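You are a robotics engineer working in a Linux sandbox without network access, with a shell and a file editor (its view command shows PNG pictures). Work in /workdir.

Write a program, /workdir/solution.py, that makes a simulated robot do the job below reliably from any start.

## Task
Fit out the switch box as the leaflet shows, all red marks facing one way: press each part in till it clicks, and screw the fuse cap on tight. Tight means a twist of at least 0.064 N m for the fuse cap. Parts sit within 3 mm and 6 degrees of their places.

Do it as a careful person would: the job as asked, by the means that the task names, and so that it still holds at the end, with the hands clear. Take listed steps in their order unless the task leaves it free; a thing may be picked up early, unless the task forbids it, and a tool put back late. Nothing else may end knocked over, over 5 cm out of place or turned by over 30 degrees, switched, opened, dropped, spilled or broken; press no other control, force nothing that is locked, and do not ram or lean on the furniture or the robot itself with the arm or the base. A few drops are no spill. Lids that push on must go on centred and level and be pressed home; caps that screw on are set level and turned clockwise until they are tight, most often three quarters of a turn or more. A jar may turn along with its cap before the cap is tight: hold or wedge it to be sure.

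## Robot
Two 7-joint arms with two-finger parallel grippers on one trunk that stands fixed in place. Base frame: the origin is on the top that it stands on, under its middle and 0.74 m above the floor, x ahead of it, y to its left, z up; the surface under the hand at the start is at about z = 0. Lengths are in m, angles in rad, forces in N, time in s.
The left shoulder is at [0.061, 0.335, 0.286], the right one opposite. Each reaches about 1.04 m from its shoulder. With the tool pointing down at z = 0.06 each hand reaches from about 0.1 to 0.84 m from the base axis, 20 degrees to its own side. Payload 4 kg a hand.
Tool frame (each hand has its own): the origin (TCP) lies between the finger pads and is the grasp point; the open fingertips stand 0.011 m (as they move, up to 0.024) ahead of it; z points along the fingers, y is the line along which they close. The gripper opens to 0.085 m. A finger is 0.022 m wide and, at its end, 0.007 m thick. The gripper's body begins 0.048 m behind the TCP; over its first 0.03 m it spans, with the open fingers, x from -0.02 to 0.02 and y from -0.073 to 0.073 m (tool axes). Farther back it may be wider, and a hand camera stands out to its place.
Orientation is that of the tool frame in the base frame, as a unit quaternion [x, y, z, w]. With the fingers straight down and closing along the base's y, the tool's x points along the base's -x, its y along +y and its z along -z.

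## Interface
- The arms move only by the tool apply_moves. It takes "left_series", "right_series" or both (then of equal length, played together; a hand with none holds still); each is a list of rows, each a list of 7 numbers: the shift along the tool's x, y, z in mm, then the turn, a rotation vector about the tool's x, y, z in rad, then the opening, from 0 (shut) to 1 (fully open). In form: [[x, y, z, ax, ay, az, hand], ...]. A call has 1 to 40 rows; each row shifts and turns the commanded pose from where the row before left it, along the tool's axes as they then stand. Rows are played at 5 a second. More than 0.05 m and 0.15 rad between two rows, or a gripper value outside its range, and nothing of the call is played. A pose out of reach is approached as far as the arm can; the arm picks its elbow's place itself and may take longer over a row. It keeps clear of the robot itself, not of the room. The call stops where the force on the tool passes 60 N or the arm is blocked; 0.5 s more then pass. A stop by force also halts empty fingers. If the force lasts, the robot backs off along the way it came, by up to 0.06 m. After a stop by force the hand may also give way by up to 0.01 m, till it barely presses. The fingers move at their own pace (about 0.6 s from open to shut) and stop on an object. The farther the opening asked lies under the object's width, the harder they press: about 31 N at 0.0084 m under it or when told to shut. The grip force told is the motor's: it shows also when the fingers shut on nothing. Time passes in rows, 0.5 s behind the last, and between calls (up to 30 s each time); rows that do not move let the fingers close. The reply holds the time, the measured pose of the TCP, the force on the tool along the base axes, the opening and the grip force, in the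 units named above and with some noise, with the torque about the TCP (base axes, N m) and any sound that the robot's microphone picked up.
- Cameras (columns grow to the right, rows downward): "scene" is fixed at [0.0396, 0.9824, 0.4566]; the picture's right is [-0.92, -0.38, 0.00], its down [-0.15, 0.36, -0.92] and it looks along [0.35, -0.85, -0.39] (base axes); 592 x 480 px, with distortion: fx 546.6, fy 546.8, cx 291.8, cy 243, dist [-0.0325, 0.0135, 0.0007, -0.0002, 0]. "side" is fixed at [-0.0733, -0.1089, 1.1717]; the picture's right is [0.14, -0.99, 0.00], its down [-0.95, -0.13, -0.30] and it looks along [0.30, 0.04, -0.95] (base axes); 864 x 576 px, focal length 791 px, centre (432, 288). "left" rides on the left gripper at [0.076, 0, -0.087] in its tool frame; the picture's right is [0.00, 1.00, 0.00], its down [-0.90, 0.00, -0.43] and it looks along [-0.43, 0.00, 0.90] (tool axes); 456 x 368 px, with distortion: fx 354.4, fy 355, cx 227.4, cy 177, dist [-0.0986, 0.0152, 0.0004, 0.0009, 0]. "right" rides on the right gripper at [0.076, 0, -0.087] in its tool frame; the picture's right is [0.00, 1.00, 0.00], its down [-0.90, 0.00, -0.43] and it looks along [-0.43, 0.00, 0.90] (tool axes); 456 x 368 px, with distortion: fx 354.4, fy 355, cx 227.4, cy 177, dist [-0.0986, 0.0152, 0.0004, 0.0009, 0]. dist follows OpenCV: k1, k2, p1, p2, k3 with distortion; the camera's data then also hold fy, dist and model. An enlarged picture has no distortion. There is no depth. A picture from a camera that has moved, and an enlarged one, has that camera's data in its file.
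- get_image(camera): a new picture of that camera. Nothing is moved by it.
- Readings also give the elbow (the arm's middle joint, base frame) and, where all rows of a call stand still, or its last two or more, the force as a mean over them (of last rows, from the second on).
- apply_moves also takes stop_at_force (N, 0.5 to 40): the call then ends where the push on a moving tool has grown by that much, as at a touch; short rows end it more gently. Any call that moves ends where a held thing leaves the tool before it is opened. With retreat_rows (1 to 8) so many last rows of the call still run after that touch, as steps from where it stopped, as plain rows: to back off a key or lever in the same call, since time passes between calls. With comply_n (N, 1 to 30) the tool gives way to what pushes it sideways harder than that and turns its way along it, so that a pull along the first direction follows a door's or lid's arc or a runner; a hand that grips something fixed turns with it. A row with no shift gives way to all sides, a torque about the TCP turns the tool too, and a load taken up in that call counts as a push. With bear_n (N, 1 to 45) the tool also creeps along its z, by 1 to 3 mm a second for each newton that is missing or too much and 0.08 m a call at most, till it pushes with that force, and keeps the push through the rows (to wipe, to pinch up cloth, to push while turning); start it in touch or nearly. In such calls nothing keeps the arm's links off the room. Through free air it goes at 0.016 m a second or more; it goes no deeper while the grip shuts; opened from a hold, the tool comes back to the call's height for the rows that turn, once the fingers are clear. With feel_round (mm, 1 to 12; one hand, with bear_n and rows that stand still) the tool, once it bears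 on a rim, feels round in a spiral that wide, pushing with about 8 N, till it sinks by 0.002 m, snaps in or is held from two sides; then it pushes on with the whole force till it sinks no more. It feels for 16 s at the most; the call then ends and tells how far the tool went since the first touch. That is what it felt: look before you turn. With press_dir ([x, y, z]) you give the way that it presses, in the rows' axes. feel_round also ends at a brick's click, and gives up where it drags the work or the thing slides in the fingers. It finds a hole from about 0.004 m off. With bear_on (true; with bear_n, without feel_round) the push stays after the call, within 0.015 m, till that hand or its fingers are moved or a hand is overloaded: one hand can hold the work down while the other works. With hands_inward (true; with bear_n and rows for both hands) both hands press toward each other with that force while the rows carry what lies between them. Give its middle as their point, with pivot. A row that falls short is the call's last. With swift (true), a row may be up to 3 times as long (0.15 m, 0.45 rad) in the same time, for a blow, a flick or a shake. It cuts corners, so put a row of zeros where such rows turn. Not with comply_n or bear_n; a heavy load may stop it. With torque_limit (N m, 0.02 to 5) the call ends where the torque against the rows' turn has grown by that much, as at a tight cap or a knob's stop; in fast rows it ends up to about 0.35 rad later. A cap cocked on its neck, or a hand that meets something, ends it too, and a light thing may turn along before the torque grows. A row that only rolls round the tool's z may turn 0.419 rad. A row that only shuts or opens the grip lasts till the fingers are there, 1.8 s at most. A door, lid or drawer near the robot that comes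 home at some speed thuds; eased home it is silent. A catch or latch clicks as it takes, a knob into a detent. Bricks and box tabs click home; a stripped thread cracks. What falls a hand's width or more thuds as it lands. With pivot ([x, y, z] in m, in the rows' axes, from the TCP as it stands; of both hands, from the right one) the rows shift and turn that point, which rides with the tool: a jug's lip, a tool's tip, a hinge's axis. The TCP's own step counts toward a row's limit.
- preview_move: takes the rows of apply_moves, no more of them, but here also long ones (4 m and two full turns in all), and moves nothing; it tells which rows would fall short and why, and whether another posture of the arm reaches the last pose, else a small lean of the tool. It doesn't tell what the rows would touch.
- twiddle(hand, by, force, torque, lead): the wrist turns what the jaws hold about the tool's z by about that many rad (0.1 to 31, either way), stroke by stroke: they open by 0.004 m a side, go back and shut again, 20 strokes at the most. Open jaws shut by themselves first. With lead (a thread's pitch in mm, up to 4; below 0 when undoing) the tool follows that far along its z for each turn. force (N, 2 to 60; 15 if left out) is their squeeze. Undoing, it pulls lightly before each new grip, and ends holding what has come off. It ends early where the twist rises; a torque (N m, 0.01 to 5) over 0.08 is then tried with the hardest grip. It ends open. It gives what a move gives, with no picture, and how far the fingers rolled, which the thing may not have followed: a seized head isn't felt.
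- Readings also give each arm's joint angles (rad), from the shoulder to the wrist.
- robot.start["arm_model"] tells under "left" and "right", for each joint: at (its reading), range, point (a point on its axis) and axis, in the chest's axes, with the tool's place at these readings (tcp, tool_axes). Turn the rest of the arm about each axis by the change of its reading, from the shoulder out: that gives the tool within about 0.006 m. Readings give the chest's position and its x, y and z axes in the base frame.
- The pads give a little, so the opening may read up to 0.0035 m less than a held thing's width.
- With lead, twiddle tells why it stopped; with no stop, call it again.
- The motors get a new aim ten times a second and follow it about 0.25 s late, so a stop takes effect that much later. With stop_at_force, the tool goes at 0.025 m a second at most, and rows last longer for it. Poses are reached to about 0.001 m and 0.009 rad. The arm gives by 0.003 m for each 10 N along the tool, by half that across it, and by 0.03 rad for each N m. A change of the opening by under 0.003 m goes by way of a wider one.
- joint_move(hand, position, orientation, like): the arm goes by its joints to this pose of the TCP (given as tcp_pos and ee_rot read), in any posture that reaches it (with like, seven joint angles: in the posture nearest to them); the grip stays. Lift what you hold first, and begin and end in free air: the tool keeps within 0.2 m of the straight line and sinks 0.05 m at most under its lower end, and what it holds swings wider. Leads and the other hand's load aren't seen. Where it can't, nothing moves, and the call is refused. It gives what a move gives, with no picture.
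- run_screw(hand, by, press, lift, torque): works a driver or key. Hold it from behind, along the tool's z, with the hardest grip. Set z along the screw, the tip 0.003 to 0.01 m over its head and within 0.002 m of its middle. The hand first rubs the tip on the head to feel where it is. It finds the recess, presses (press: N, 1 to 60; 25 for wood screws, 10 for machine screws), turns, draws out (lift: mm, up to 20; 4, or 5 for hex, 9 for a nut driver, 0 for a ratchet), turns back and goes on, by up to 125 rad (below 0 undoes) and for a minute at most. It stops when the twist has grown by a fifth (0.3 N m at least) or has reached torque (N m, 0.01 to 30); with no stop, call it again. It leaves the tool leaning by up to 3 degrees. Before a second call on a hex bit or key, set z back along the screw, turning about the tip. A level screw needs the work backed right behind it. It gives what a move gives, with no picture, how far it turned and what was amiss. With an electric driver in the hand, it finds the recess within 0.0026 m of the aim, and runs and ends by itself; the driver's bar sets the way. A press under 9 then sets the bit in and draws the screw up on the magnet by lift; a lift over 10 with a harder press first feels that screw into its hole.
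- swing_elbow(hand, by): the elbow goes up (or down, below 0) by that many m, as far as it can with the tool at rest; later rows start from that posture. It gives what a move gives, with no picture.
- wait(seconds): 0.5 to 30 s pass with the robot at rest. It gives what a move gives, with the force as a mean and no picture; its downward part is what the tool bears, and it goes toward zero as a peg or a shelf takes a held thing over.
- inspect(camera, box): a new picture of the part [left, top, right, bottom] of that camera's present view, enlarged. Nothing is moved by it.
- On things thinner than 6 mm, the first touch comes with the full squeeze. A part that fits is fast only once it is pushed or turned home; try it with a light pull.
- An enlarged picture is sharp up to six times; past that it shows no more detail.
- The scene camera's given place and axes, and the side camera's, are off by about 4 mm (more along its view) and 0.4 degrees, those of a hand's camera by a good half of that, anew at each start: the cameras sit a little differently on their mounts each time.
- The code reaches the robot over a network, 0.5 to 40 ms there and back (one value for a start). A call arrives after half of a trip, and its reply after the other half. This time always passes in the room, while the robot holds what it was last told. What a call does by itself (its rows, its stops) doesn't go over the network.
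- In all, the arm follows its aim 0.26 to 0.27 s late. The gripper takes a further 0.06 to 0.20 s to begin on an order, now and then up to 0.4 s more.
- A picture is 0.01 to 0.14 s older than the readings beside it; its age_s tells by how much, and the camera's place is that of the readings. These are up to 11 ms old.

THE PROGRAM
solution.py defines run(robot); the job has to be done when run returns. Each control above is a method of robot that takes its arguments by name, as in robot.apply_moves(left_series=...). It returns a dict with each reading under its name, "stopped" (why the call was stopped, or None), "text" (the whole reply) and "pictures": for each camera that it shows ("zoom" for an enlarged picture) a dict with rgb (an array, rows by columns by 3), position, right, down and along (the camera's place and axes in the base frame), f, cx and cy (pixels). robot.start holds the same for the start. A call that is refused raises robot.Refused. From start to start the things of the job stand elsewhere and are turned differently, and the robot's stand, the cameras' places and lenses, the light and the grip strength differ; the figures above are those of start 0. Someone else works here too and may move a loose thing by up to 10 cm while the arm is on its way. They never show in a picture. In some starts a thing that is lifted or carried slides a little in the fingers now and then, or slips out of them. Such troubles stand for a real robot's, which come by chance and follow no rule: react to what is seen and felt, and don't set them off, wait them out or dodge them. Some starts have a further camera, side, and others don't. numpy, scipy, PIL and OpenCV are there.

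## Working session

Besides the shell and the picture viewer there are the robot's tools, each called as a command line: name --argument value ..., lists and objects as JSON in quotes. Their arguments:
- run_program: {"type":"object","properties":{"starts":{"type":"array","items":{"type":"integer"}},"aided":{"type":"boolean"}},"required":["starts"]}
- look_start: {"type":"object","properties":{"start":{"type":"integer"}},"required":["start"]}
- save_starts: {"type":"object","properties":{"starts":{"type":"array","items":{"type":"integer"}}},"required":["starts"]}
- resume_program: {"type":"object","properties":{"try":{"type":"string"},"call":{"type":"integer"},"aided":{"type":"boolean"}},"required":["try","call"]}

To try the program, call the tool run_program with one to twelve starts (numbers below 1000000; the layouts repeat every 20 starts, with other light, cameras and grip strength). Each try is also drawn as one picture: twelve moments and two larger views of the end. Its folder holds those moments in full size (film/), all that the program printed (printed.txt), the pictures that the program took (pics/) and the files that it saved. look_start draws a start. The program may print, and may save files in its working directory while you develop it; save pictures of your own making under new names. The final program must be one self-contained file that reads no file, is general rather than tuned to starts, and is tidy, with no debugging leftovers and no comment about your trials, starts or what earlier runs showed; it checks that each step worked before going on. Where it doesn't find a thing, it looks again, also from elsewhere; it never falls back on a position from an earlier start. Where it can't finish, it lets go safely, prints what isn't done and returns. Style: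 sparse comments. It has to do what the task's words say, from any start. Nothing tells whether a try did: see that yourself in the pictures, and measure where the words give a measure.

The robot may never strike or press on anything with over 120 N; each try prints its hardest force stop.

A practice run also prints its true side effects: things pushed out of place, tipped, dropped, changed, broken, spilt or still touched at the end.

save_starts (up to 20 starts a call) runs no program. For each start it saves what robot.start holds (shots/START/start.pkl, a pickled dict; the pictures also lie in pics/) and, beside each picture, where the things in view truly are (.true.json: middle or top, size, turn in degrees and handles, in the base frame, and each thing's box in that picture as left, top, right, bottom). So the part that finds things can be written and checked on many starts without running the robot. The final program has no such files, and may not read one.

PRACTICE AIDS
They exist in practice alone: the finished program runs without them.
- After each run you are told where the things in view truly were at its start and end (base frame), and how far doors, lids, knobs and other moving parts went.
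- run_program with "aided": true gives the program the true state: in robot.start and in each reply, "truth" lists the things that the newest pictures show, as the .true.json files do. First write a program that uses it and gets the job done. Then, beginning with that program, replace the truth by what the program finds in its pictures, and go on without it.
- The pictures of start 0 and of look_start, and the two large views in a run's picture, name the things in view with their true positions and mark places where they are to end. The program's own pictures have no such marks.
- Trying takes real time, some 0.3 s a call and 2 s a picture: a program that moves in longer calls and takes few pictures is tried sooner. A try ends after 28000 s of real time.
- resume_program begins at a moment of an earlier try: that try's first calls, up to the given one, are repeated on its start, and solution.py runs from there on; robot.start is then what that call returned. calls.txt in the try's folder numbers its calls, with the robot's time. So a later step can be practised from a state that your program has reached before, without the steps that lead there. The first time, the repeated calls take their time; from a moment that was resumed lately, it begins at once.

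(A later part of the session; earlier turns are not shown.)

run_program --starts '[140,141,142,143,144,145,146,147,148,149,155,158]'

```text
start 140: the program ran to its end; ended at 888 s after 484 calls; force stops 0; side effects: none; picture: runs/041_start140/film.png
truly, at the start (base frame, m): switch box middle [0.361, -0.03, 0.021], turned -92.0 degrees; pilot lamp module middle [0.623, 0.242, 0.017], turned 92.0 degrees; narrow switch module middle [0.43, 0.408, 0.021], turned 12.0 degrees; three-pin socket module middle [0.4, 0.334, 0.019], turned 92.0 degrees; fan regulator module middle [0.306, 0.366, 0.025], turned -153.0 degrees; fuse holder module middle [0.491, 0.362, 0.022], turned -151.0 degrees; narrow switch module middle [0.257, 0.23, 0.021], turned -179.0 degrees; two-pin socket module middle [0.307, 0.522, 0.015], turned -49.0 degrees; wide switch module middle [0.196, -0.036, 0.017], turned -30.0 degrees; trim frame middle [0.38, -0.271, 0.016], turned -89.0 degrees; trim frame middle [0.465, -0.27, 0.016], turned -89.0 degrees; regulator knob middle [0.425, -0.543, 0.009], turned 38.0 degrees; fuse cap middle [0.298, -0.438, 0.014], turned -72.0 degrees; three-pin adaptor middle [0.153, 0.09, 0.024], turned -30.0 degrees; plug-in night lamp middle [0.224, -0.288, 0.026], turned -93.0 degrees; switch box leaflet middle [0.626, -0.015, 0.133], turned -90.0 degrees
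truly, at the end (base frame, m): switch box middle [0.361, -0.03, 0.021], turned -92.0 degrees; pilot lamp module middle [0.397, 0.031, 0.041], turned -92.0 degrees; narrow switch module middle [0.397, 0.006, 0.041], turned -92.0 degrees; three-pin socket module middle [0.395, -0.031, 0.039], turned -92.0 degrees; fan regulator module middle [0.393, -0.081, 0.045], turned -92.0 degrees; fuse holder module middle [0.313, 0.034, 0.042], turned 88.0 degrees; narrow switch module middle [0.313, 0.009, 0.041], turned -92.0 degrees; two-pin socket module middle [0.311, -0.028, 0.039], turned -92.0 degrees; wide switch module middle [0.309, -0.078, 0.041], turned -92.0 degrees; trim frame middle [0.395, -0.031, 0.047], turned -92.0 degrees; trim frame middle [0.311, -0.028, 0.047], turned -92.0 degrees; regulator knob middle [0.393, -0.081, 0.063], turned -92.0 degrees; fuse cap middle [0.313, 0.034, 0.064], turned 52.0 degrees; three-pin adaptor middle [0.395, -0.031, 0.063], turned -92.0 degrees; plug-in night lamp middle [0.311, -0.029, 0.07], turned 88.0 degrees; blue parts tray middle [0.363, 0.285, 0.008], turned -91.0 degrees
The switch box is fitted out.
 484  887.8 end cpu 64 rss 578 /workdir/runs/041_start140

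start 141: the program ran to its end; ended at 840 s after 498 calls; force stops 0; side effects: none; picture: runs/041_start141/film.png
truly, at the start (base frame, m): cartridge fuse middle [0.276, -0.285, 0.02], turned -90.0 degrees; switch box middle [0.41, 0.077, 0.021], turned -88.0 degrees; pilot lamp module middle [0.159, 0.128, 0.017], turned 142.0 degrees; narrow switch module middle [0.362, 0.309, 0.021], turned -44.0 degrees; three-pin socket module middle [0.492, 0.41, 0.019], turned 94.0 degrees; fan regulator module middle [0.387, 0.463, 0.025], turned -136.0 degrees; fuse holder module middle [0.453, 0.486, 0.022], turned -151.0 degrees; narrow switch module middle [0.226, 0.398, 0.021], turned -173.0 degrees; two-pin socket module middle [0.251, 0.286, 0.019], turned -1.0 degrees; wide switch module middle [0.268, 0.108, 0.017], turned -138.0 degrees; trim frame middle [0.386, -0.18, 0.016], turned -90.0 degrees; trim frame middle [0.471, -0.18, 0.016], turned -90.0 degrees; regulator knob middle [0.374, -0.424, 0.009], turned -173.0 degrees; fuse cap middle [0.624, -0.372, 0.01], turned 44.0 degrees; three-pin adaptor middle [0.146, -0.009, 0.024], turned 14.0 degrees; plug-in night lamp middle [0.266, -0.171, 0.029], turned -180.0 degrees
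truly, at the end (base frame, m): switch box middle [0.41, 0.077, 0.021], turned -88.0 degrees; pilot lamp module middle [0.442, 0.14, 0.042], turned 93.0 degrees; narrow switch module middle [0.359, 0.112, 0.041], turned -89.0 degrees; three-pin socket module middle [0.444, 0.078, 0.039], turned -88.0 degrees; fan regulator module middle [0.446, 0.028, 0.045], turned -88.0 degrees; fuse holder module middle [0.358, 0.137, 0.042], turned 92.0 degrees; narrow switch module middle [0.443, 0.115, 0.041], turned -89.0 degrees; two-pin socket module middle [0.36, 0.075, 0.039], turned 93.0 degrees; wide switch module middle [0.362, 0.025, 0.041], turned -87.0 degrees; trim frame middle [0.444, 0.078, 0.047], turned -88.0 degrees; trim frame middle [0.36, 0.075, 0.047], turned -88.0 degrees; regulator knob middle [0.446, 0.028, 0.063], turned -87.0 degrees; fuse cap middle [0.358, 0.137, 0.064], turned 119.0 degrees; three-pin adaptor middle [0.444, 0.078, 0.062], turned -88.0 degrees; plug-in night lamp middle [0.36, 0.074, 0.069], turned 93.0 degrees; blue parts tray middle [0.371, -0.22, 0.012], turned -90.0 degrees
The switch box is fitted out.
 498  840.2 end cpu 59 rss 553 /workdir/runs/041_start141

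start 142: the program ran to its end; ended at 886 s after 494 calls; force stops 0; side effects: none; picture: runs/041_start142/film.png
truly, at the start (base frame, m): cartridge fuse middle [0.226, -0.385, 0.02], turned -90.0 degrees; switch box middle [0.303, 0.015, 0.021], turned -177.0 degrees; pilot lamp module middle [0.365, 0.483, 0.017], turned 113.0 degrees; narrow switch module middle [0.226, 0.38, 0.021], turned -110.0 degrees; three-pin socket module middle [0.4, 0.402, 0.019], turned 8.0 degrees; fan regulator module middle [0.419, 0.212, 0.025], turned 37.0 degrees; fuse holder module middle [0.276, 0.167, 0.022], turned 137.0 degrees; narrow switch module middle [0.04, 0.238, 0.017], turned -35.0 degrees; two-pin socket module middle [0.017, 0.118, 0.015], turned 113.0 degrees; wide switch module middle [0.405, 0.303, 0.021], turned 81.0 degrees; trim frame middle [0.336, -0.28, 0.016], turned -90.0 degrees; trim frame middle [0.421, -0.28, 0.016], turned -90.0 degrees; regulator knob middle [0.518, -0.427, 0.009], turned 84.0 degrees; fuse cap middle [0.286, -0.447, 0.014], turned 175.0 degrees; three-pin adaptor middle [0.153, -0.018, 0.024], turned -179.0 degrees; plug-in night lamp middle [0.247, -0.543, 0.031], turned -38.0 degrees
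truly, at the end (base frame, m): switch box middle [0.303, 0.016, 0.021], turned -177.0 degrees; pilot lamp module middle [0.367, -0.015, 0.041], turned 3.0 degrees; narrow switch module middle [0.342, -0.016, 0.041], turned -177.0 degrees; three-pin socket module middle [0.305, -0.018, 0.039], turned -177.0 degrees; fan regulator module middle [0.255, -0.021, 0.045], turned -177.0 degrees; fuse holder module middle [0.363, 0.069, 0.042], turned -177.0 degrees; narrow switch module middle [0.338, 0.068, 0.041], turned -177.0 degrees; two-pin socket module middle [0.301, 0.066, 0.039], turned 3.0 degrees; wide switch module middle [0.251, 0.063, 0.041], turned -177.0 degrees; trim frame middle [0.305, -0.018, 0.047], turned 3.0 degrees; trim frame middle [0.301, 0.066, 0.047], turned -177.0 degrees; regulator knob middle [0.255, -0.021, 0.063], turned -177.0 degrees; fuse cap middle [0.363, 0.069, 0.064], turned -33.0 degrees; three-pin adaptor middle [0.305, -0.018, 0.062], turned -177.0 degrees; plug-in night lamp middle [0.301, 0.066, 0.069], turned 3.0 degrees; blue parts tray middle [0.321, -0.32, 0.012], turned -90.0 degrees
The switch box is fitted out.
 494  885.9 end cpu 44 rss 355 /workdir/runs/041_start142

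start 143: the program ran to its end; ended at 899 s after 515 calls; force stops 0; side effects: none; picture: runs/041_start143/film.png
truly, at the start (base frame, m): cartridge fuse middle [0.276, -0.335, 0.02], turned -90.0 degrees; switch box middle [0.406, 0.041, 0.021], turned -91.0 degrees; pilot lamp module middle [0.18, 0.069, 0.017], turned -50.0 degrees; narrow switch module middle [0.267, 0.026, 0.017], turned -56.0 degrees; three-pin socket module middle [0.472, 0.37, 0.019], turned 42.0 degrees; fan regulator module middle [0.237, 0.552, 0.021], turned -156.0 degrees; fuse holder module middle [0.449, 0.193, 0.022], turned 111.0 degrees; narrow switch module middle [0.423, 0.294, 0.021], turned -42.0 degrees; two-pin socket module middle [0.24, 0.399, 0.019], turned 75.0 degrees; wide switch module middle [0.352, 0.38, 0.021], turned 117.0 degrees; trim frame middle [0.386, -0.23, 0.016], turned -90.0 degrees; trim frame middle [0.471, -0.23, 0.016], turned -90.0 degrees; regulator knob middle [0.597, -0.407, 0.009], turned 50.0 degrees; fuse cap middle [0.246, -0.475, 0.01], turned 0.0 degrees; three-pin adaptor middle [0.301, -0.135, 0.029], turned 17.0 degrees; plug-in night lamp middle [0.231, -0.186, 0.035], turned 14.0 degrees
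truly, at the end (base frame, m): cartridge fuse middle [0.357, 0.104, 0.052], turned -35.0 degrees; switch box middle [0.406, 0.041, 0.021], turned -91.0 degrees; pilot lamp module middle [0.441, 0.102, 0.041], turned -91.0 degrees; narrow switch module middle [0.441, 0.077, 0.041], turned -91.0 degrees; three-pin socket module middle [0.44, 0.04, 0.039], turned -91.0 degrees; fan regulator module middle [0.439, -0.01, 0.045], turned -91.0 degrees; fuse holder module middle [0.357, 0.104, 0.042], turned 89.0 degrees; narrow switch module middle [0.357, 0.079, 0.041], turned -91.0 degrees; two-pin socket module middle [0.356, 0.042, 0.039], turned 89.0 degrees; wide switch module middle [0.355, -0.008, 0.041], turned -91.0 degrees; trim frame middle [0.44, 0.04, 0.047], turned -92.0 degrees; trim frame middle [0.356, 0.042, 0.047], turned -91.0 degrees; regulator knob middle [0.439, -0.01, 0.063], turned -91.0 degrees; fuse cap middle [0.357, 0.104, 0.064], turned 94.0 degrees; three-pin adaptor middle [0.44, 0.04, 0.062], turned -91.0 degrees; plug-in night lamp middle [0.356, 0.042, 0.069], turned 89.0 degrees
Trying again: the pilot lamp did not come up in the grip.
The switch box is fitted out.
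 515  898.8 end cpu 65 rss 388 /workdir/runs/041_start143

start 144: the program ran to its end; ended at 871 s after 502 calls; force stops 0; side effects: none; picture: runs/041_start144/film.png
truly, at the start (base frame, m): cartridge fuse middle [0.258, -0.355, 0.02], turned -85.0 degrees; switch box middle [0.269, 0.028, 0.021], turned 76.0 degrees; pilot lamp module middle [0.32, 0.357, 0.021], turned -32.0 degrees; narrow switch module middle [0.354, 0.235, 0.021], turned 116.0 degrees; three-pin socket module middle [0.413, 0.326, 0.019], turned 157.0 degrees; fan regulator module middle [0.371, 0.43, 0.025], turned -125.0 degrees; fuse holder module middle [0.24, 0.323, 0.022], turned 38.0 degrees; narrow switch module middle [0.674, 0.299, 0.017], turned 68.0 degrees; two-pin socket module middle [0.464, 0.44, 0.019], turned 124.0 degrees; wide switch module middle [0.471, 0.092, 0.017], turned -142.0 degrees; trim frame middle [0.358, -0.241, 0.016], turned -85.0 degrees; trim frame middle [0.443, -0.233, 0.016], turned -85.0 degrees; regulator knob middle [0.419, -0.36, 0.013], turned 71.0 degrees; fuse cap middle [0.205, -0.156, 0.014], turned 88.0 degrees; three-pin adaptor middle [0.297, -0.404, 0.028], turned 74.0 degrees; plug-in night lamp middle [0.216, -0.396, 0.035], turned 99.0 degrees
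truly, at the end (base frame, m): cartridge fuse middle [0.302, -0.044, 0.052], turned -75.0 degrees; switch box middle [0.269, 0.028, 0.021], turned 76.0 degrees; pilot lamp module middle [0.221, -0.024, 0.041], turned -105.0 degrees; narrow switch module middle [0.227, 0.0, 0.041], turned 76.0 degrees; three-pin socket module middle [0.236, 0.037, 0.039], turned 76.0 degrees; fan regulator module middle [0.249, 0.085, 0.045], turned 76.0 degrees; fuse holder module middle [0.303, -0.045, 0.042], turned 76.0 degrees; narrow switch module middle [0.309, -0.02, 0.042], turned 76.0 degrees; two-pin socket module middle [0.318, 0.016, 0.039], turned 76.0 degrees; wide switch module middle [0.33, 0.065, 0.041], turned 76.0 degrees; trim frame middle [0.236, 0.037, 0.047], turned -104.0 degrees; trim frame middle [0.318, 0.016, 0.047], turned -105.0 degrees; regulator knob middle [0.249, 0.085, 0.063], turned 76.0 degrees; fuse cap middle [0.303, -0.045, 0.064], turned 111.0 degrees; three-pin adaptor middle [0.236, 0.037, 0.062], turned 76.0 degrees; plug-in night lamp middle [0.318, 0.016, 0.069], turned 76.0 degrees
The switch box is fitted out.
 502  871.0 end cpu 57 rss 580 /workdir/runs/041_start144

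start 145: the program ran to its end; ended at 949 s after 544 calls; force stops 0; side effects: none; picture: runs/041_start145/film.png
truly, at the start (base frame, m): cartridge fuse middle [0.265, -0.334, 0.02], turned -86.0 degrees; switch box middle [0.416, 0.059, 0.021], turned -86.0 degrees; pilot lamp module middle [0.31, 0.32, 0.021], turned 159.0 degrees; narrow switch module middle [0.363, 0.386, 0.021], turned -178.0 degrees; three-pin socket module middle [0.24, 0.309, 0.019], turned 173.0 degrees; fan regulator module middle [0.419, 0.475, 0.025], turned 82.0 degrees; fuse holder module middle [0.239, 0.368, 0.022], turned 75.0 degrees; narrow switch module middle [0.367, 0.267, 0.021], turned 68.0 degrees; two-pin socket module middle [0.256, -0.019, 0.015], turned -62.0 degrees; wide switch module middle [0.448, 0.296, 0.021], turned 11.0 degrees; trim frame middle [0.368, -0.222, 0.016], turned -86.0 degrees; trim frame middle [0.452, -0.217, 0.016], turned -86.0 degrees; regulator knob middle [0.358, -0.506, 0.009], turned -1.0 degrees; fuse cap middle [0.314, -0.335, 0.014], turned 55.0 degrees; three-pin adaptor middle [0.173, -0.382, 0.021], turned -70.0 degrees; plug-in night lamp middle [0.259, -0.083, 0.02], turned -112.0 degrees
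truly, at the end (base frame, m): cartridge fuse middle [0.362, 0.117, 0.052], turned -90.0 degrees; switch box middle [0.416, 0.058, 0.021], turned -86.0 degrees; pilot lamp module middle [0.446, 0.123, 0.041], turned 93.0 degrees; narrow switch module middle [0.448, 0.098, 0.041], turned -87.0 degrees; three-pin socket module middle [0.45, 0.061, 0.039], turned -86.0 degrees; fan regulator module middle [0.453, 0.011, 0.045], turned -87.0 degrees; fuse holder module middle [0.362, 0.118, 0.042], turned 94.0 degrees; narrow switch module middle [0.364, 0.093, 0.042], turned -86.0 degrees; two-pin socket module middle [0.366, 0.055, 0.039], turned -87.0 degrees; wide switch module middle [0.369, 0.005, 0.041], turned -86.0 degrees; trim frame middle [0.45, 0.061, 0.047], turned -87.0 degrees; trim frame middle [0.366, 0.055, 0.047], turned -87.0 degrees; regulator knob middle [0.453, 0.011, 0.063], turned -86.0 degrees; fuse cap middle [0.362, 0.118, 0.064], turned 111.0 degrees; three-pin adaptor middle [0.45, 0.061, 0.062], turned -86.0 degrees; plug-in night lamp middle [0.366, 0.054, 0.069], turned 93.0 degrees
Trying again: the three-pin socket did not come up in the grip.
The switch box is fitted out.
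 544  949.1 end cpu 78 rss 569 /workdir/runs/041_start145

start 146: the program ran to its end; ended at 846 s after 487 calls; force stops 0; side effects: none; picture: runs/041_start146/film.png
truly, at the start (base frame, m): cartridge fuse middle [0.276, -0.435, 0.02], turned -90.0 degrees; switch box middle [0.298, -0.067, 0.021], turned -42.0 degrees; pilot lamp module middle [0.297, 0.144, 0.021], turned 18.0 degrees; narrow switch module middle [0.488, 0.333, 0.021], turned -117.0 degrees; three-pin socket module middle [0.386, 0.223, 0.019], turned 7.0 degrees; fan regulator module middle [0.25, 0.217, 0.025], turned 47.0 degrees; fuse holder module middle [0.295, 0.32, 0.022], turned -170.0 degrees; narrow switch module middle [0.398, 0.121, 0.021], turned 40.0 degrees; two-pin socket module middle [0.059, 0.2, 0.015], turned -2.0 degrees; wide switch module middle [0.141, 0.13, 0.017], turned 93.0 degrees; trim frame middle [0.386, -0.33, 0.016], turned -90.0 degrees; trim frame middle [0.471, -0.33, 0.016], turned -90.0 degrees; regulator knob middle [0.605, -0.334, 0.009], turned -147.0 degrees; fuse cap middle [0.228, -0.358, 0.014], turned -102.0 degrees; three-pin adaptor middle [0.168, -0.45, 0.024], turned -65.0 degrees; plug-in night lamp middle [0.467, -0.511, 0.035], turned -146.0 degrees
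truly, at the end (base frame, m): switch box middle [0.298, -0.067, 0.021], turned -42.0 degrees; pilot lamp module middle [0.274, 0.0, 0.041], turned -42.0 degrees; narrow switch module middle [0.237, -0.08, 0.041], turned -41.0 degrees; three-pin socket module middle [0.321, -0.042, 0.039], turned -42.0 degrees; fan regulator module middle [0.358, -0.075, 0.045], turned -42.0 degrees; fuse holder module middle [0.218, -0.064, 0.042], turned -42.0 degrees; narrow switch module middle [0.293, -0.017, 0.042], turned -42.0 degrees; two-pin socket module middle [0.265, -0.105, 0.039], turned -42.0 degrees; wide switch module middle [0.302, -0.138, 0.041], turned -42.0 degrees; trim frame middle [0.321, -0.042, 0.047], turned -42.0 degrees; trim frame middle [0.265, -0.105, 0.047], turned -42.0 degrees; regulator knob middle [0.358, -0.075, 0.063], turned -42.0 degrees; fuse cap middle [0.218, -0.063, 0.064], turned -55.0 degrees; three-pin adaptor middle [0.321, -0.042, 0.062], turned -42.0 degrees; plug-in night lamp middle [0.265, -0.105, 0.069], turned -42.0 degrees; blue parts tray middle [0.371, 0.24, 0.008], turned -90.0 degrees
The switch box is fitted out.
 487  845.6 end cpu 53 rss 409 /workdir/runs/041_start146

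start 147: the program ran to its end; ended at 960 s after 552 calls; force stops 0; side effects: none; picture: runs/041_start147/film.png
truly, at the start (base frame, m): switch box middle [0.368, 0.128, 0.021], turned 14.0 degrees; pilot lamp module middle [0.151, 0.204, 0.017], turned 13.0 degrees; narrow switch module middle [0.266, 0.49, 0.021], turned 0.0 degrees; three-pin socket module middle [0.487, 0.418, 0.019], turned 31.0 degrees; fan regulator module middle [0.34, 0.549, 0.025], turned 90.0 degrees; fuse holder module middle [0.651, 0.421, 0.018], turned 90.0 degrees; narrow switch module middle [0.11, 0.506, 0.017], turned 161.0 degrees; two-pin socket module middle [0.448, 0.521, 0.019], turned 53.0 degrees; wide switch module middle [0.322, 0.454, 0.021], turned 10.0 degrees; trim frame middle [0.35, -0.134, 0.016], turned -89.0 degrees; trim frame middle [0.435, -0.133, 0.016], turned -89.0 degrees; regulator knob middle [0.159, -0.229, 0.009], turned 3.0 degrees; fuse cap middle [0.569, -0.219, 0.01], turned -144.0 degrees; three-pin adaptor middle [0.111, 0.067, 0.024], turned 43.0 degrees; plug-in night lamp middle [0.158, -0.132, 0.031], turned 23.0 degrees; blue parts tray middle [0.336, -0.174, 0.012], turned -89.0 degrees
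truly, at the end (base frame, m): switch box middle [0.368, 0.128, 0.021], turned 14.0 degrees; pilot lamp module middle [0.299, 0.146, 0.041], turned 14.0 degrees; narrow switch module middle [0.323, 0.152, 0.041], turned 14.0 degrees; three-pin socket module middle [0.36, 0.161, 0.039], turned 15.0 degrees; fan regulator module middle [0.408, 0.173, 0.045], turned 14.0 degrees; fuse holder module middle [0.319, 0.064, 0.042], turned -166.0 degrees; narrow switch module middle [0.344, 0.07, 0.041], turned 14.0 degrees; two-pin socket module middle [0.38, 0.079, 0.039], turned 14.0 degrees; wide switch module middle [0.428, 0.091, 0.041], turned 15.0 degrees; trim frame middle [0.36, 0.161, 0.047], turned 14.0 degrees; trim frame middle [0.38, 0.079, 0.047], turned 14.0 degrees; regulator knob middle [0.408, 0.173, 0.063], turned 14.0 degrees; fuse cap middle [0.319, 0.064, 0.064], turned -111.0 degrees; three-pin adaptor middle [0.36, 0.162, 0.063], turned 15.0 degrees; plug-in night lamp middle [0.38, 0.079, 0.07], turned 14.0 degrees; blue parts tray middle [0.336, -0.173, 0.012], turned -90.0 degrees
Trying again: the pilot lamp did not come up in the grip.
The switch box is fitted out.
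 552  959.9 end cpu 63 rss 425 /workdir/runs/041_start147

start 148: the program ran to its end; ended at 878 s after 497 calls; force stops 0; side effects: none; picture: runs/041_start148/film.png
truly, at the start (base frame, m): switch box middle [0.326, -0.077, 0.021], turned -87.0 degrees; pilot lamp module middle [0.579, 0.203, 0.017], turned -176.0 degrees; narrow switch module middle [0.12, 0.21, 0.017], turned 161.0 degrees; three-pin socket module middle [0.274, 0.362, 0.019], turned 14.0 degrees; fan regulator module middle [0.391, 0.212, 0.025], turned -4.0 degrees; fuse holder module middle [0.326, 0.121, 0.022], turned -8.0 degrees; narrow switch module middle [0.467, 0.338, 0.021], turned -24.0 degrees; two-pin socket module middle [0.276, 0.24, 0.019], turned -150.0 degrees; wide switch module middle [0.487, 0.262, 0.021], turned 169.0 degrees; trim frame middle [0.386, -0.33, 0.016], turned -90.0 degrees; trim frame middle [0.471, -0.33, 0.016], turned -90.0 degrees; regulator knob middle [0.098, -0.216, 0.009], turned 54.0 degrees; fuse cap middle [0.241, -0.243, 0.014], turned 119.0 degrees; three-pin adaptor middle [0.152, -0.005, 0.024], turned 120.0 degrees; plug-in night lamp middle [0.482, -0.173, 0.031], turned 138.0 degrees; blue parts tray middle [0.371, -0.37, 0.012], turned -90.0 degrees
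truly, at the end (base frame, m): switch box middle [0.326, -0.077, 0.021], turned -87.0 degrees; pilot lamp module middle [0.356, -0.013, 0.042], turned 93.0 degrees; narrow switch module middle [0.274, -0.042, 0.042], turned -87.0 degrees; three-pin socket module middle [0.36, -0.075, 0.039], turned -87.0 degrees; fan regulator module middle [0.362, -0.125, 0.045], turned -87.0 degrees; fuse holder module middle [0.272, -0.017, 0.042], turned -87.0 degrees; narrow switch module middle [0.358, -0.037, 0.042], turned -88.0 degrees; two-pin socket module middle [0.276, -0.079, 0.039], turned -87.0 degrees; wide switch module middle [0.278, -0.129, 0.041], turned -87.0 degrees; trim frame middle [0.36, -0.075, 0.047], turned 93.0 degrees; trim frame middle [0.276, -0.079, 0.047], turned 93.0 degrees; regulator knob middle [0.362, -0.125, 0.063], turned -88.0 degrees; fuse cap middle [0.272, -0.017, 0.064], turned 131.0 degrees; three-pin adaptor middle [0.36, -0.075, 0.063], turned -87.0 degrees; plug-in night lamp middle [0.276, -0.08, 0.069], turned 93.0 degrees; blue parts tray middle [0.371, 0.24, 0.008], turned -90.0 degrees
The switch box is fitted out.
 497  877.5 end cpu 63 rss 523 /workdir/runs/041_start148

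start 149: the program ran to its end; ended at 866 s after 512 calls; force stops 0; side effects: none; picture: runs/041_start149/film.png
truly, at the start (base frame, m): cartridge fuse middle [0.276, -0.335, 0.02], turned -90.0 degrees; switch box middle [0.266, 0.061, 0.021], turned -84.0 degrees; pilot lamp module middle [0.437, 0.136, 0.017], turned -156.0 degrees; narrow switch module middle [0.251, 0.479, 0.021], turned 91.0 degrees; three-pin socket module middle [0.435, 0.318, 0.019], turned 120.0 degrees; fan regulator module middle [0.389, 0.423, 0.025], turned -89.0 degrees; fuse holder module middle [0.465, -0.015, 0.018], turned 113.0 degrees; narrow switch module middle [0.23, 0.407, 0.021], turned 177.0 degrees; two-pin socket module middle [0.454, 0.43, 0.019], turned -169.0 degrees; wide switch module middle [0.31, 0.26, 0.021], turned -96.0 degrees; trim frame middle [0.386, -0.23, 0.016], turned -90.0 degrees; trim frame middle [0.471, -0.23, 0.016], turned -90.0 degrees; regulator knob middle [0.447, -0.466, 0.009], turned -141.0 degrees; fuse cap middle [0.414, -0.084, 0.01], turned -96.0 degrees; three-pin adaptor middle [0.575, -0.317, 0.024], turned 156.0 degrees; plug-in night lamp middle [0.301, -0.386, 0.035], turned 85.0 degrees
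truly, at the end (base frame, m): cartridge fuse middle [0.21, 0.117, 0.052], turned -25.0 degrees; switch box middle [0.266, 0.06, 0.021], turned -84.0 degrees; pilot lamp module middle [0.293, 0.125, 0.041], turned -84.0 degrees; narrow switch module middle [0.212, 0.092, 0.041], turned -84.0 degrees; three-pin socket module middle [0.3, 0.063, 0.039], turned -84.0 degrees; fan regulator module middle [0.305, 0.014, 0.045], turned -84.0 degrees; fuse holder module middle [0.209, 0.117, 0.042], turned 96.0 degrees; narrow switch module middle [0.296, 0.101, 0.041], turned -83.0 degrees; two-pin socket module middle [0.216, 0.055, 0.039], turned 96.0 degrees; wide switch module middle [0.221, 0.005, 0.041], turned -84.0 degrees; trim frame middle [0.3, 0.063, 0.047], turned -84.0 degrees; trim frame middle [0.216, 0.055, 0.047], turned -84.0 degrees; regulator knob middle [0.305, 0.014, 0.063], turned -85.0 degrees; fuse cap middle [0.21, 0.117, 0.064], turned -60.0 degrees; three-pin adaptor middle [0.3, 0.063, 0.063], turned -84.0 degrees; plug-in night lamp middle [0.216, 0.055, 0.069], turned 96.0 degrees
Trying again: the narrow switch slipped out of the fingers.
The switch box is fitted out.
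 512  865.6 end cpu 81 rss 609 /workdir/runs/041_start149

start 155: the program ran to its end; ended at 963 s after 535 calls; force stops 0; side effects: none; picture: runs/041_start155/film.png
truly, at the start (base frame, m): cartridge fuse middle [0.256, -0.397, 0.02], turned -90.0 degrees; switch box middle [0.348, -0.056, 0.021], turned 3.0 degrees; pilot lamp module middle [0.438, 0.199, 0.021], turned -174.0 degrees; narrow switch module middle [0.563, 0.237, 0.012], turned -2.0 degrees; three-pin socket module middle [0.459, 0.339, 0.019], turned -56.0 degrees; fan regulator module middle [0.363, 0.412, 0.025], turned -21.0 degrees; fuse holder module middle [0.326, 0.274, 0.022], turned 89.0 degrees; narrow switch module middle [0.371, 0.079, 0.017], turned 65.0 degrees; two-pin socket module middle [0.18, 0.407, 0.015], turned -162.0 degrees; wide switch module middle [0.247, 0.27, 0.021], turned -78.0 degrees; trim frame middle [0.366, -0.292, 0.016], turned -90.0 degrees; trim frame middle [0.451, -0.292, 0.016], turned -90.0 degrees; regulator knob middle [0.305, -0.439, 0.013], turned -65.0 degrees; fuse cap middle [0.551, -0.295, 0.01], turned -92.0 degrees; three-pin adaptor middle [0.174, -0.229, 0.024], turned -57.0 degrees; plug-in night lamp middle [0.176, 0.018, 0.031], turned -68.0 degrees
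truly, at the end (base frame, m): switch box middle [0.348, -0.056, 0.021], turned 3.0 degrees; pilot lamp module middle [0.283, -0.026, 0.041], turned -177.0 degrees; narrow switch module middle [0.313, -0.108, 0.042], turned 3.0 degrees; three-pin socket module middle [0.346, -0.022, 0.039], turned 3.0 degrees; fan regulator module middle [0.396, -0.019, 0.045], turned 3.0 degrees; fuse holder module middle [0.288, -0.11, 0.042], turned 3.0 degrees; narrow switch module middle [0.308, -0.024, 0.042], turned 3.0 degrees; two-pin socket module middle [0.351, -0.106, 0.039], turned -177.0 degrees; wide switch module middle [0.401, -0.103, 0.041], turned 3.0 degrees; trim frame middle [0.346, -0.022, 0.047], turned -177.0 degrees; trim frame middle [0.351, -0.106, 0.047], turned -177.0 degrees; regulator knob middle [0.396, -0.019, 0.063], turned 3.0 degrees; fuse cap middle [0.288, -0.11, 0.064], turned 33.0 degrees; three-pin adaptor middle [0.346, -0.022, 0.062], turned 3.0 degrees; plug-in night lamp middle [0.351, -0.106, 0.069], turned 3.0 degrees; blue parts tray middle [0.371, 0.29, 0.008], turned -90.0 degrees
The switch box is fitted out.
 535  962.6 end cpu 80 rss 587 /workdir/runs/041_start155

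start 158: the program ran to its end; ended at 1126 s after 603 calls; force stops 0; side effects: none; picture: runs/041_start158/film.png
truly, at the start (base frame, m): cartridge fuse middle [0.226, -0.585, 0.02], turned -90.0 degrees; switch box middle [0.237, -0.251, 0.021], turned 5.0 degrees; pilot lamp module middle [0.217, -0.119, 0.017], turned -75.0 degrees; narrow switch module middle [0.209, 0.28, 0.012], turned -104.0 degrees; three-pin socket module middle [0.378, 0.083, 0.019], turned -51.0 degrees; fan regulator module middle [0.36, 0.185, 0.025], turned 99.0 degrees; fuse holder module middle [0.11, -0.096, 0.018], turned -15.0 degrees; narrow switch module middle [0.312, 0.275, 0.017], turned 25.0 degrees; two-pin socket module middle [0.134, 0.006, 0.015], turned 85.0 degrees; wide switch module middle [0.086, 0.166, 0.017], turned 87.0 degrees; trim frame middle [0.336, -0.48, 0.016], turned -90.0 degrees; trim frame middle [0.421, -0.48, 0.016], turned -90.0 degrees; regulator knob middle [0.276, -0.571, 0.013], turned 167.0 degrees; fuse cap middle [0.199, -0.629, 0.014], turned -34.0 degrees; three-pin adaptor middle [0.262, -0.504, 0.03], turned 157.0 degrees; plug-in night lamp middle [0.332, -0.751, 0.031], turned -172.0 degrees
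truly, at the end (base frame, m): cartridge fuse middle [0.18, -0.306, 0.052], turned -115.0 degrees; switch box middle [0.237, -0.251, 0.021], turned 5.0 degrees; pilot lamp module middle [0.172, -0.223, 0.041], turned 5.0 degrees; narrow switch module middle [0.204, -0.304, 0.042], turned 5.0 degrees; three-pin socket module middle [0.234, -0.217, 0.039], turned 5.0 degrees; fan regulator module middle [0.284, -0.212, 0.045], turned 5.0 degrees; fuse holder module middle [0.179, -0.307, 0.042], turned -175.0 degrees; narrow switch module middle [0.197, -0.221, 0.042], turned 5.0 degrees; two-pin socket module middle [0.242, -0.301, 0.039], turned -175.0 degrees; wide switch module middle [0.291, -0.296, 0.041], turned 5.0 degrees; trim frame middle [0.234, -0.217, 0.047], turned -175.0 degrees; trim frame middle [0.242, -0.301, 0.047], turned 5.0 degrees; regulator knob middle [0.284, -0.212, 0.063], turned 5.0 degrees; fuse cap middle [0.179, -0.307, 0.064], turned 22.0 degrees; three-pin adaptor middle [0.234, -0.217, 0.062], turned 5.0 degrees; plug-in night lamp middle [0.242, -0.301, 0.069], turned -175.0 degrees
Trying again: the fuse holder cannot be fitted as it is held.
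Trying again: the knob did not come up in the grip.
The switch box is fitted out.
 603 1126.2 end cpu 97 rss 582 /workdir/runs/041_start158
```

```bash
cd /workdir; ls; ls my; cat my/mk.sh; wc -l src/*.py; ls tries 2>/dev/null | tail -20
```

```text
my
pics
runs
shots
solution.py
src
start0
a.txt
b.txt
big.pkl
colours.pkl
data.py
dev.py
devtail.py
e1.py
e2.py
e3.py
e4.py
e5.py
e6.py
ed.py
ends.py
exp1.py
exp10.py
exp11.py
exp12.py
exp13.py
exp2.py
exp3.py
exp4.py
exp5.py
exp6.py
exp7.py
exp8.py
exp9.py
explib.py
explib2.py
gains.pkl
heard.py
held.py
lg.sh
m1.png
m2.png
maps.py
mk.sh
mont.py
mounts.pkl
odds
paints.pkl
rec.py
replay.py
seed
sn.py
snap.py
snaps
sol_v7_dev.py
src_v0
src_v1
src_v10
src_v11
src_v12
src_v13
src_v2
src_v3
src_v4_before
src_v5
src_v6
src_v7
src_v8
src_v9
state.py
states
surveys
t1.py
t10.py
t11.py
t12.py
t13.py
t2.py
t20.py
t21.py
t3.py
t30.py
t31.py
t32.py
t33.py
t4.py
t40.py
t41.py
t42.py
t43.py
t44.py
t45.py
t46.py
t47.py
t48.py
t5.py
t50.py
t51.py
t52.py
t53.py
t6.py
t60.py
t61.py
t62.py
t63.py
t64.py
t65.py
t7.py
t70.py
t71.py
t72.py
t73.py
t74.py
t8.py
t80.py
t81.py
t82.py
t83.py
t84.py
t85.py
t86.py
t87.py
t88.py
t89.py
t9.py
t90.py
t91.py
t92.py
t93.py
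t94.py
t95.py
t96.py
t97.py
t98.py
t99.py
tones.pkl
truth.py
ways.py
#!/bin/bash
# mk.sh [dev] [out]: builds solution.py
cd /workdir; python3 - "$@" <<'P'
import re,sys
parts=[re.sub(r'(?m)^from (geom|kin|parts|find|hand|see|arm|room|plan|scout) import \*\n','',open(f'src/{m}.py').read()).strip('\n') for m in 'geom parts find hand see kin arm room plan scout job'.split()]
s='\n\n\n'.join(parts)+'\n'
if sys.argv[1:2]==['dev']: s+=open('my/devtail.py').read()
open(sys.argv[2] if sys.argv[2:] else 'solution.py','w').write(s)
P
   142 src/arm.py
   178 src/find.py
   381 src/geom.py
    33 src/hand.py
   329 src/job.py
    55 src/kin.py
    80 src/parts.py
   183 src/plan.py
   173 src/room.py
   376 src/scout.py
   156 src/see.py
  2086 total
```

```bash
cd /workdir; cat my/ends.py; python3 my/ends.py 041; cat my/lg.sh
```

```text
import cv2,glob,sys,numpy as np
rows=[]
for d in sorted(glob.glob(f'/workdir/runs/{sys.argv[1]}_start*')):
    F=sorted(glob.glob(d+'/film/*')); a=[cv2.imread(F[0]),cv2.imread(F[-1])]
    w=np.flatnonzero(a[0].max((0,2))>8); a=[cv2.resize(x[:,w[0]:w[-1]],(270,250),interpolation=cv2.INTER_AREA) for x in a]
    im=np.hstack(a); cv2.putText(im,d.split('start')[-1],(5,20),0,0.7,(0,255,255),2); rows.append(im)
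rows+=[rows[0]*0]*(-len(rows)%3)
cv2.imwrite('/tmp/m.png',np.vstack([np.hstack(rows[i:i+3]) for i in range(0,len(rows),3)]))
#!/bin/bash
# lg.sh RUN [pattern]: the gist of a log
grep -E "TROUBLE|done|DROP|plan |PUT|CRASH|tight|examined|${2:-resumed}" /workdir/runs/$1/log.txt | grep -v "plan .* None" | cut -c1-130
```

View /tmp/m.png

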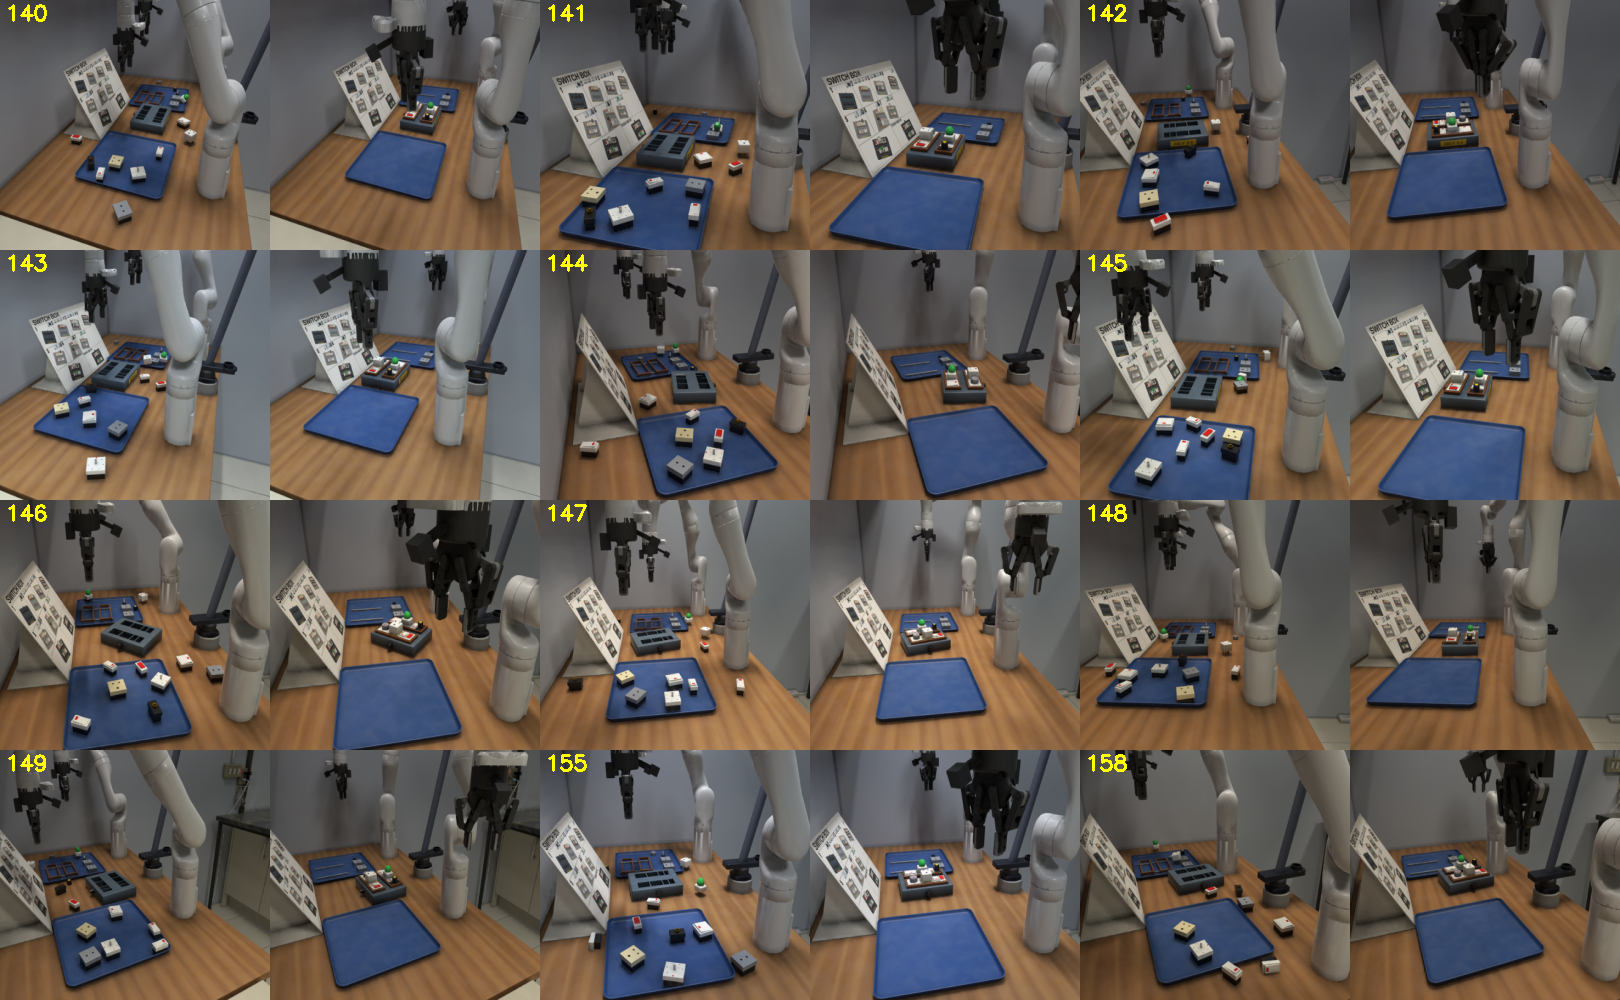

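```bash
cd /workdir; ls runs | tail -15; my/lg.sh 041_start158
```

```text
040_start134
040_start137
040_start139
041_start140
041_start141
041_start142
041_start143
041_start144
041_start145
041_start146
041_start147
041_start148
041_start149
041_start155
041_start158
  51  123.5 examined fuse -> [ 1.7 -1.   0.2] [ 0.  -0.  -0.1]
  61  134.3 examined frame -> [ 0.4 -0.6  0.2] [ 0.  -0.  -0.3]
  65  142.0 examined adaptor -> [4.9 1.5 2.2] [ 1.6 -9.5  1.8]
  69  148.8 examined frame -> [ 1.4 -1.   0.2] [ 0.  -0.  -0.3]
  73  155.3 examined frame -> [-0.3  0.4 -0. ] [ 0.  -0.   0.1]
  92  184.6 examined narrow switch -> [ 0.3 -0.2 -0. ] [-0.2 -0.1 -1. ]
  99  202.1 examined night lamp -> [ 0.9 -0.7  0. ] [-0.  -0.  -0.2]
 100  202.1 plan direct left cost 0.4 lean 0 goal [ 171.1 -223.3   24. ]
 103  215.4 examined pilot lamp -> [0.3 1.6 0. ] [-0. -0. -0.]
 124  243.6 done pilot lamp (-62.5, 42, 24) clicks 1
 124  243.6 plan direct left cost 0.4 lean 0 goal [ 196.4 -220.8   24. ]
 127  248.6 examined narrow switch -> [-0.3  0.5 -0. ] [0.  0.  0.3]
 147  273.9 done narrow switch (-37.5, 42, 24) clicks 2
 147  273.9 plan direct left cost 0.1 lean 0 goal [ 233.8 -217.4   24.2]
 150  280.5 examined three-pin socket -> [ 0. -1. -0.] [-0.  -0.  -0.2]
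 169  306.2 done three-pin socket (0, 42, 24) clicks 3
 169  306.2 plan direct left cost 0.1 lean 0 goal [ 283.5 -212.8   24.2]
 172  314.9 examined fan regulator -> [-0.8  0.5 -0. ] [ 0.   0.  -0.2]
 192  340.4 done fan regulator (50, 42, 24) clicks 4
 192  340.4 plan direct left cost 0.4 lean 0 goal [ 179.4 -307.1   24.3]
 195  351.2 examined fuse holder -> [1.2 0.3 0. ] [-0.   0.  -0.3]
 202  360.0 TROUBLE the fuse holder cannot be fitted as it is held
 202  360.0 PUT fuse holder [110. -97.  -0.] yaw 164.8 tilt 0.0
 208  370.9 plan direct left cost 0.5 lean 0 goal [ 179.4 -307.1   24.3]
 211  381.9 examined fuse holder -> [ 0.3  0.7 -0.1] [-0.1 -0.  -0.2]
 232  414.8 done fuse holder (-62.5, -42, 24) clicks 5
 232  414.8 plan STAGE right cost 3.1 lean 105 goal [348.   28.   16.1]
 237  434.9 examined narrow switch -> [ 1.1  0.1 -0.8] [ 0.4 -3.3  0.2]
 244  446.7 PUT narrow switch [348.   28.   16.1] yaw 0.0 tilt 90.0
 255  467.0 examined narrow switch -> [-2.2  0.5 -0.7] [0.1 4.8 0.4]
 258  473.1 examined narrow switch -> [ 0.6 -0.1  0.2] [-0.3 -0.3  0.4]
 259  473.1 plan STAGE right cost 3.2 lean 60 goal [ 420. -180.    0.]
 262  481.4 examined narrow switch -> [-1.4  0.2 -0.3] [ 0.2  0.6 -0.6]
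 269  492.8 PUT narrow switch [ 420. -180.    0.] yaw 90.0 tilt 0.0
 276  512.2 plan direct left cost 0.5 lean 0 goal [ 204.4 -304.3   24.2]
 279  528.9 examined narrow switch -> [-0.1  0.1 -0.4] [-0.3 -0.1  0.1]
 299  555.4 done narrow switch (-37.5, -42, 24) clicks 6
 299  555.4 plan STAGE left cost 0.4 lean 0 goal [280.  40.   4.]
 302  566.6 examined two-pin socket -> [-0.6  1.  -0. ] [ 0.   0.  -0.1]
 309  575.3 PUT two-pin socket [280.  40.   4.] yaw 45.0 tilt 0.0
 315  589.3 plan direct left cost 0.1 lean 0 goal [ 241.6 -301.    24.3]
 318  595.8 examined two-pin socket -> [-0.4 -0.5 -0. ] [ 0.  -0.1 -0.2]
 337  625.0 done two-pin socket (0, -42, 24) clicks 7
 337  625.0 plan direct left cost 1.7 lean 16 goal [ 291.6 -296.1   24.2]
 341  632.5 examined wide switch -> [-0.2  0.7  0. ] [ 0.  -0.  -0.1]
 361  659.4 done wide switch (50, -42, 24) clicks 8
 361  659.4 plan direct right cost 1.6 lean 8 goal [ 233.3 -217.4   42.1]
 367  673.2 examined frame -> [-0.6  0.2  0. ] [-0.  -0.   0.1]
 386  701.1 done frame (0, 42, 42) clicks 9
 386  701.1 plan direct right cost 1.3 lean 8 goal [ 242.9 -301.4   42.2]
 390  706.3 examined frame -> [-0.  -0.5  0. ] [-0.   0.   0.1]
 409  730.3 done frame (0, -42, 42) clicks 10
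 409  730.3 plan direct right cost 2.2 lean 30 goal [ 180.2 -307.3   46.2]
 413  736.2 examined fuse -> [-0.5  0.1  0. ] [ 0. -0. -0.]
 430  758.2 done fuse (-62.5, -42, 36) clicks 10
 438  777.6 plan direct right cost 0.7 lean 0 goal [ 284.  -213.    54.1]
 443  788.9 examined knob -> [-0.3 -0.3  0. ] [-0.  -0.  -0.5]
 451  799.0 TROUBLE the knob did not come up in the grip
 462  809.0 plan direct right cost 0.4 lean 0 goal [ 284.  -213.    54.1]
 465  812.0 examined knob -> [-0.2 -0.3 -0. ] [-0. -0.  1.]
 485  839.6 done knob (50, 42, 54) clicks 11
 485  839.6 plan STAGE right cost 0.2 lean 0 goal [ 420. -180.    0.]
 488  850.4 examined fuse cap -> [-0.3  0.3 -0. ] [-0.  -0.  -0.2]
 495  859.3 PUT fuse cap [ 420. -180.    0.] yaw 45.0 tilt 0.0
 501  874.3 plan direct left cost 0.3 lean 0 goal [ 180.4 -307.6   58.4]
 505  884.2 examined fuse cap -> [-1.   0.1  0.1] [ 0.1 -0.   0.3]
 524  907.8 done fuse cap (-62.5, -42, 58) clicks 11
 553 1043.3 tight 12.581
 553 1043.3 plan direct right cost 1.3 lean 8 goal [ 234.  -217.4   38.8]
 557 1052.8 examined adaptor -> [-1.9 -0.   1. ] [-0.2  4.9  0.7]
 578 1086.3 done adaptor (0, 42, 38.5) clicks 12
 578 1086.3 plan direct right cost 1.1 lean 16 goal [ 243.  -300.8   38.1]
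 581 1092.2 examined night lamp -> [-0.9  0.7  0. ] [ 0.  -0.   0.3]
 602 1121.0 done night lamp (0, -42, 38) clicks 13
```

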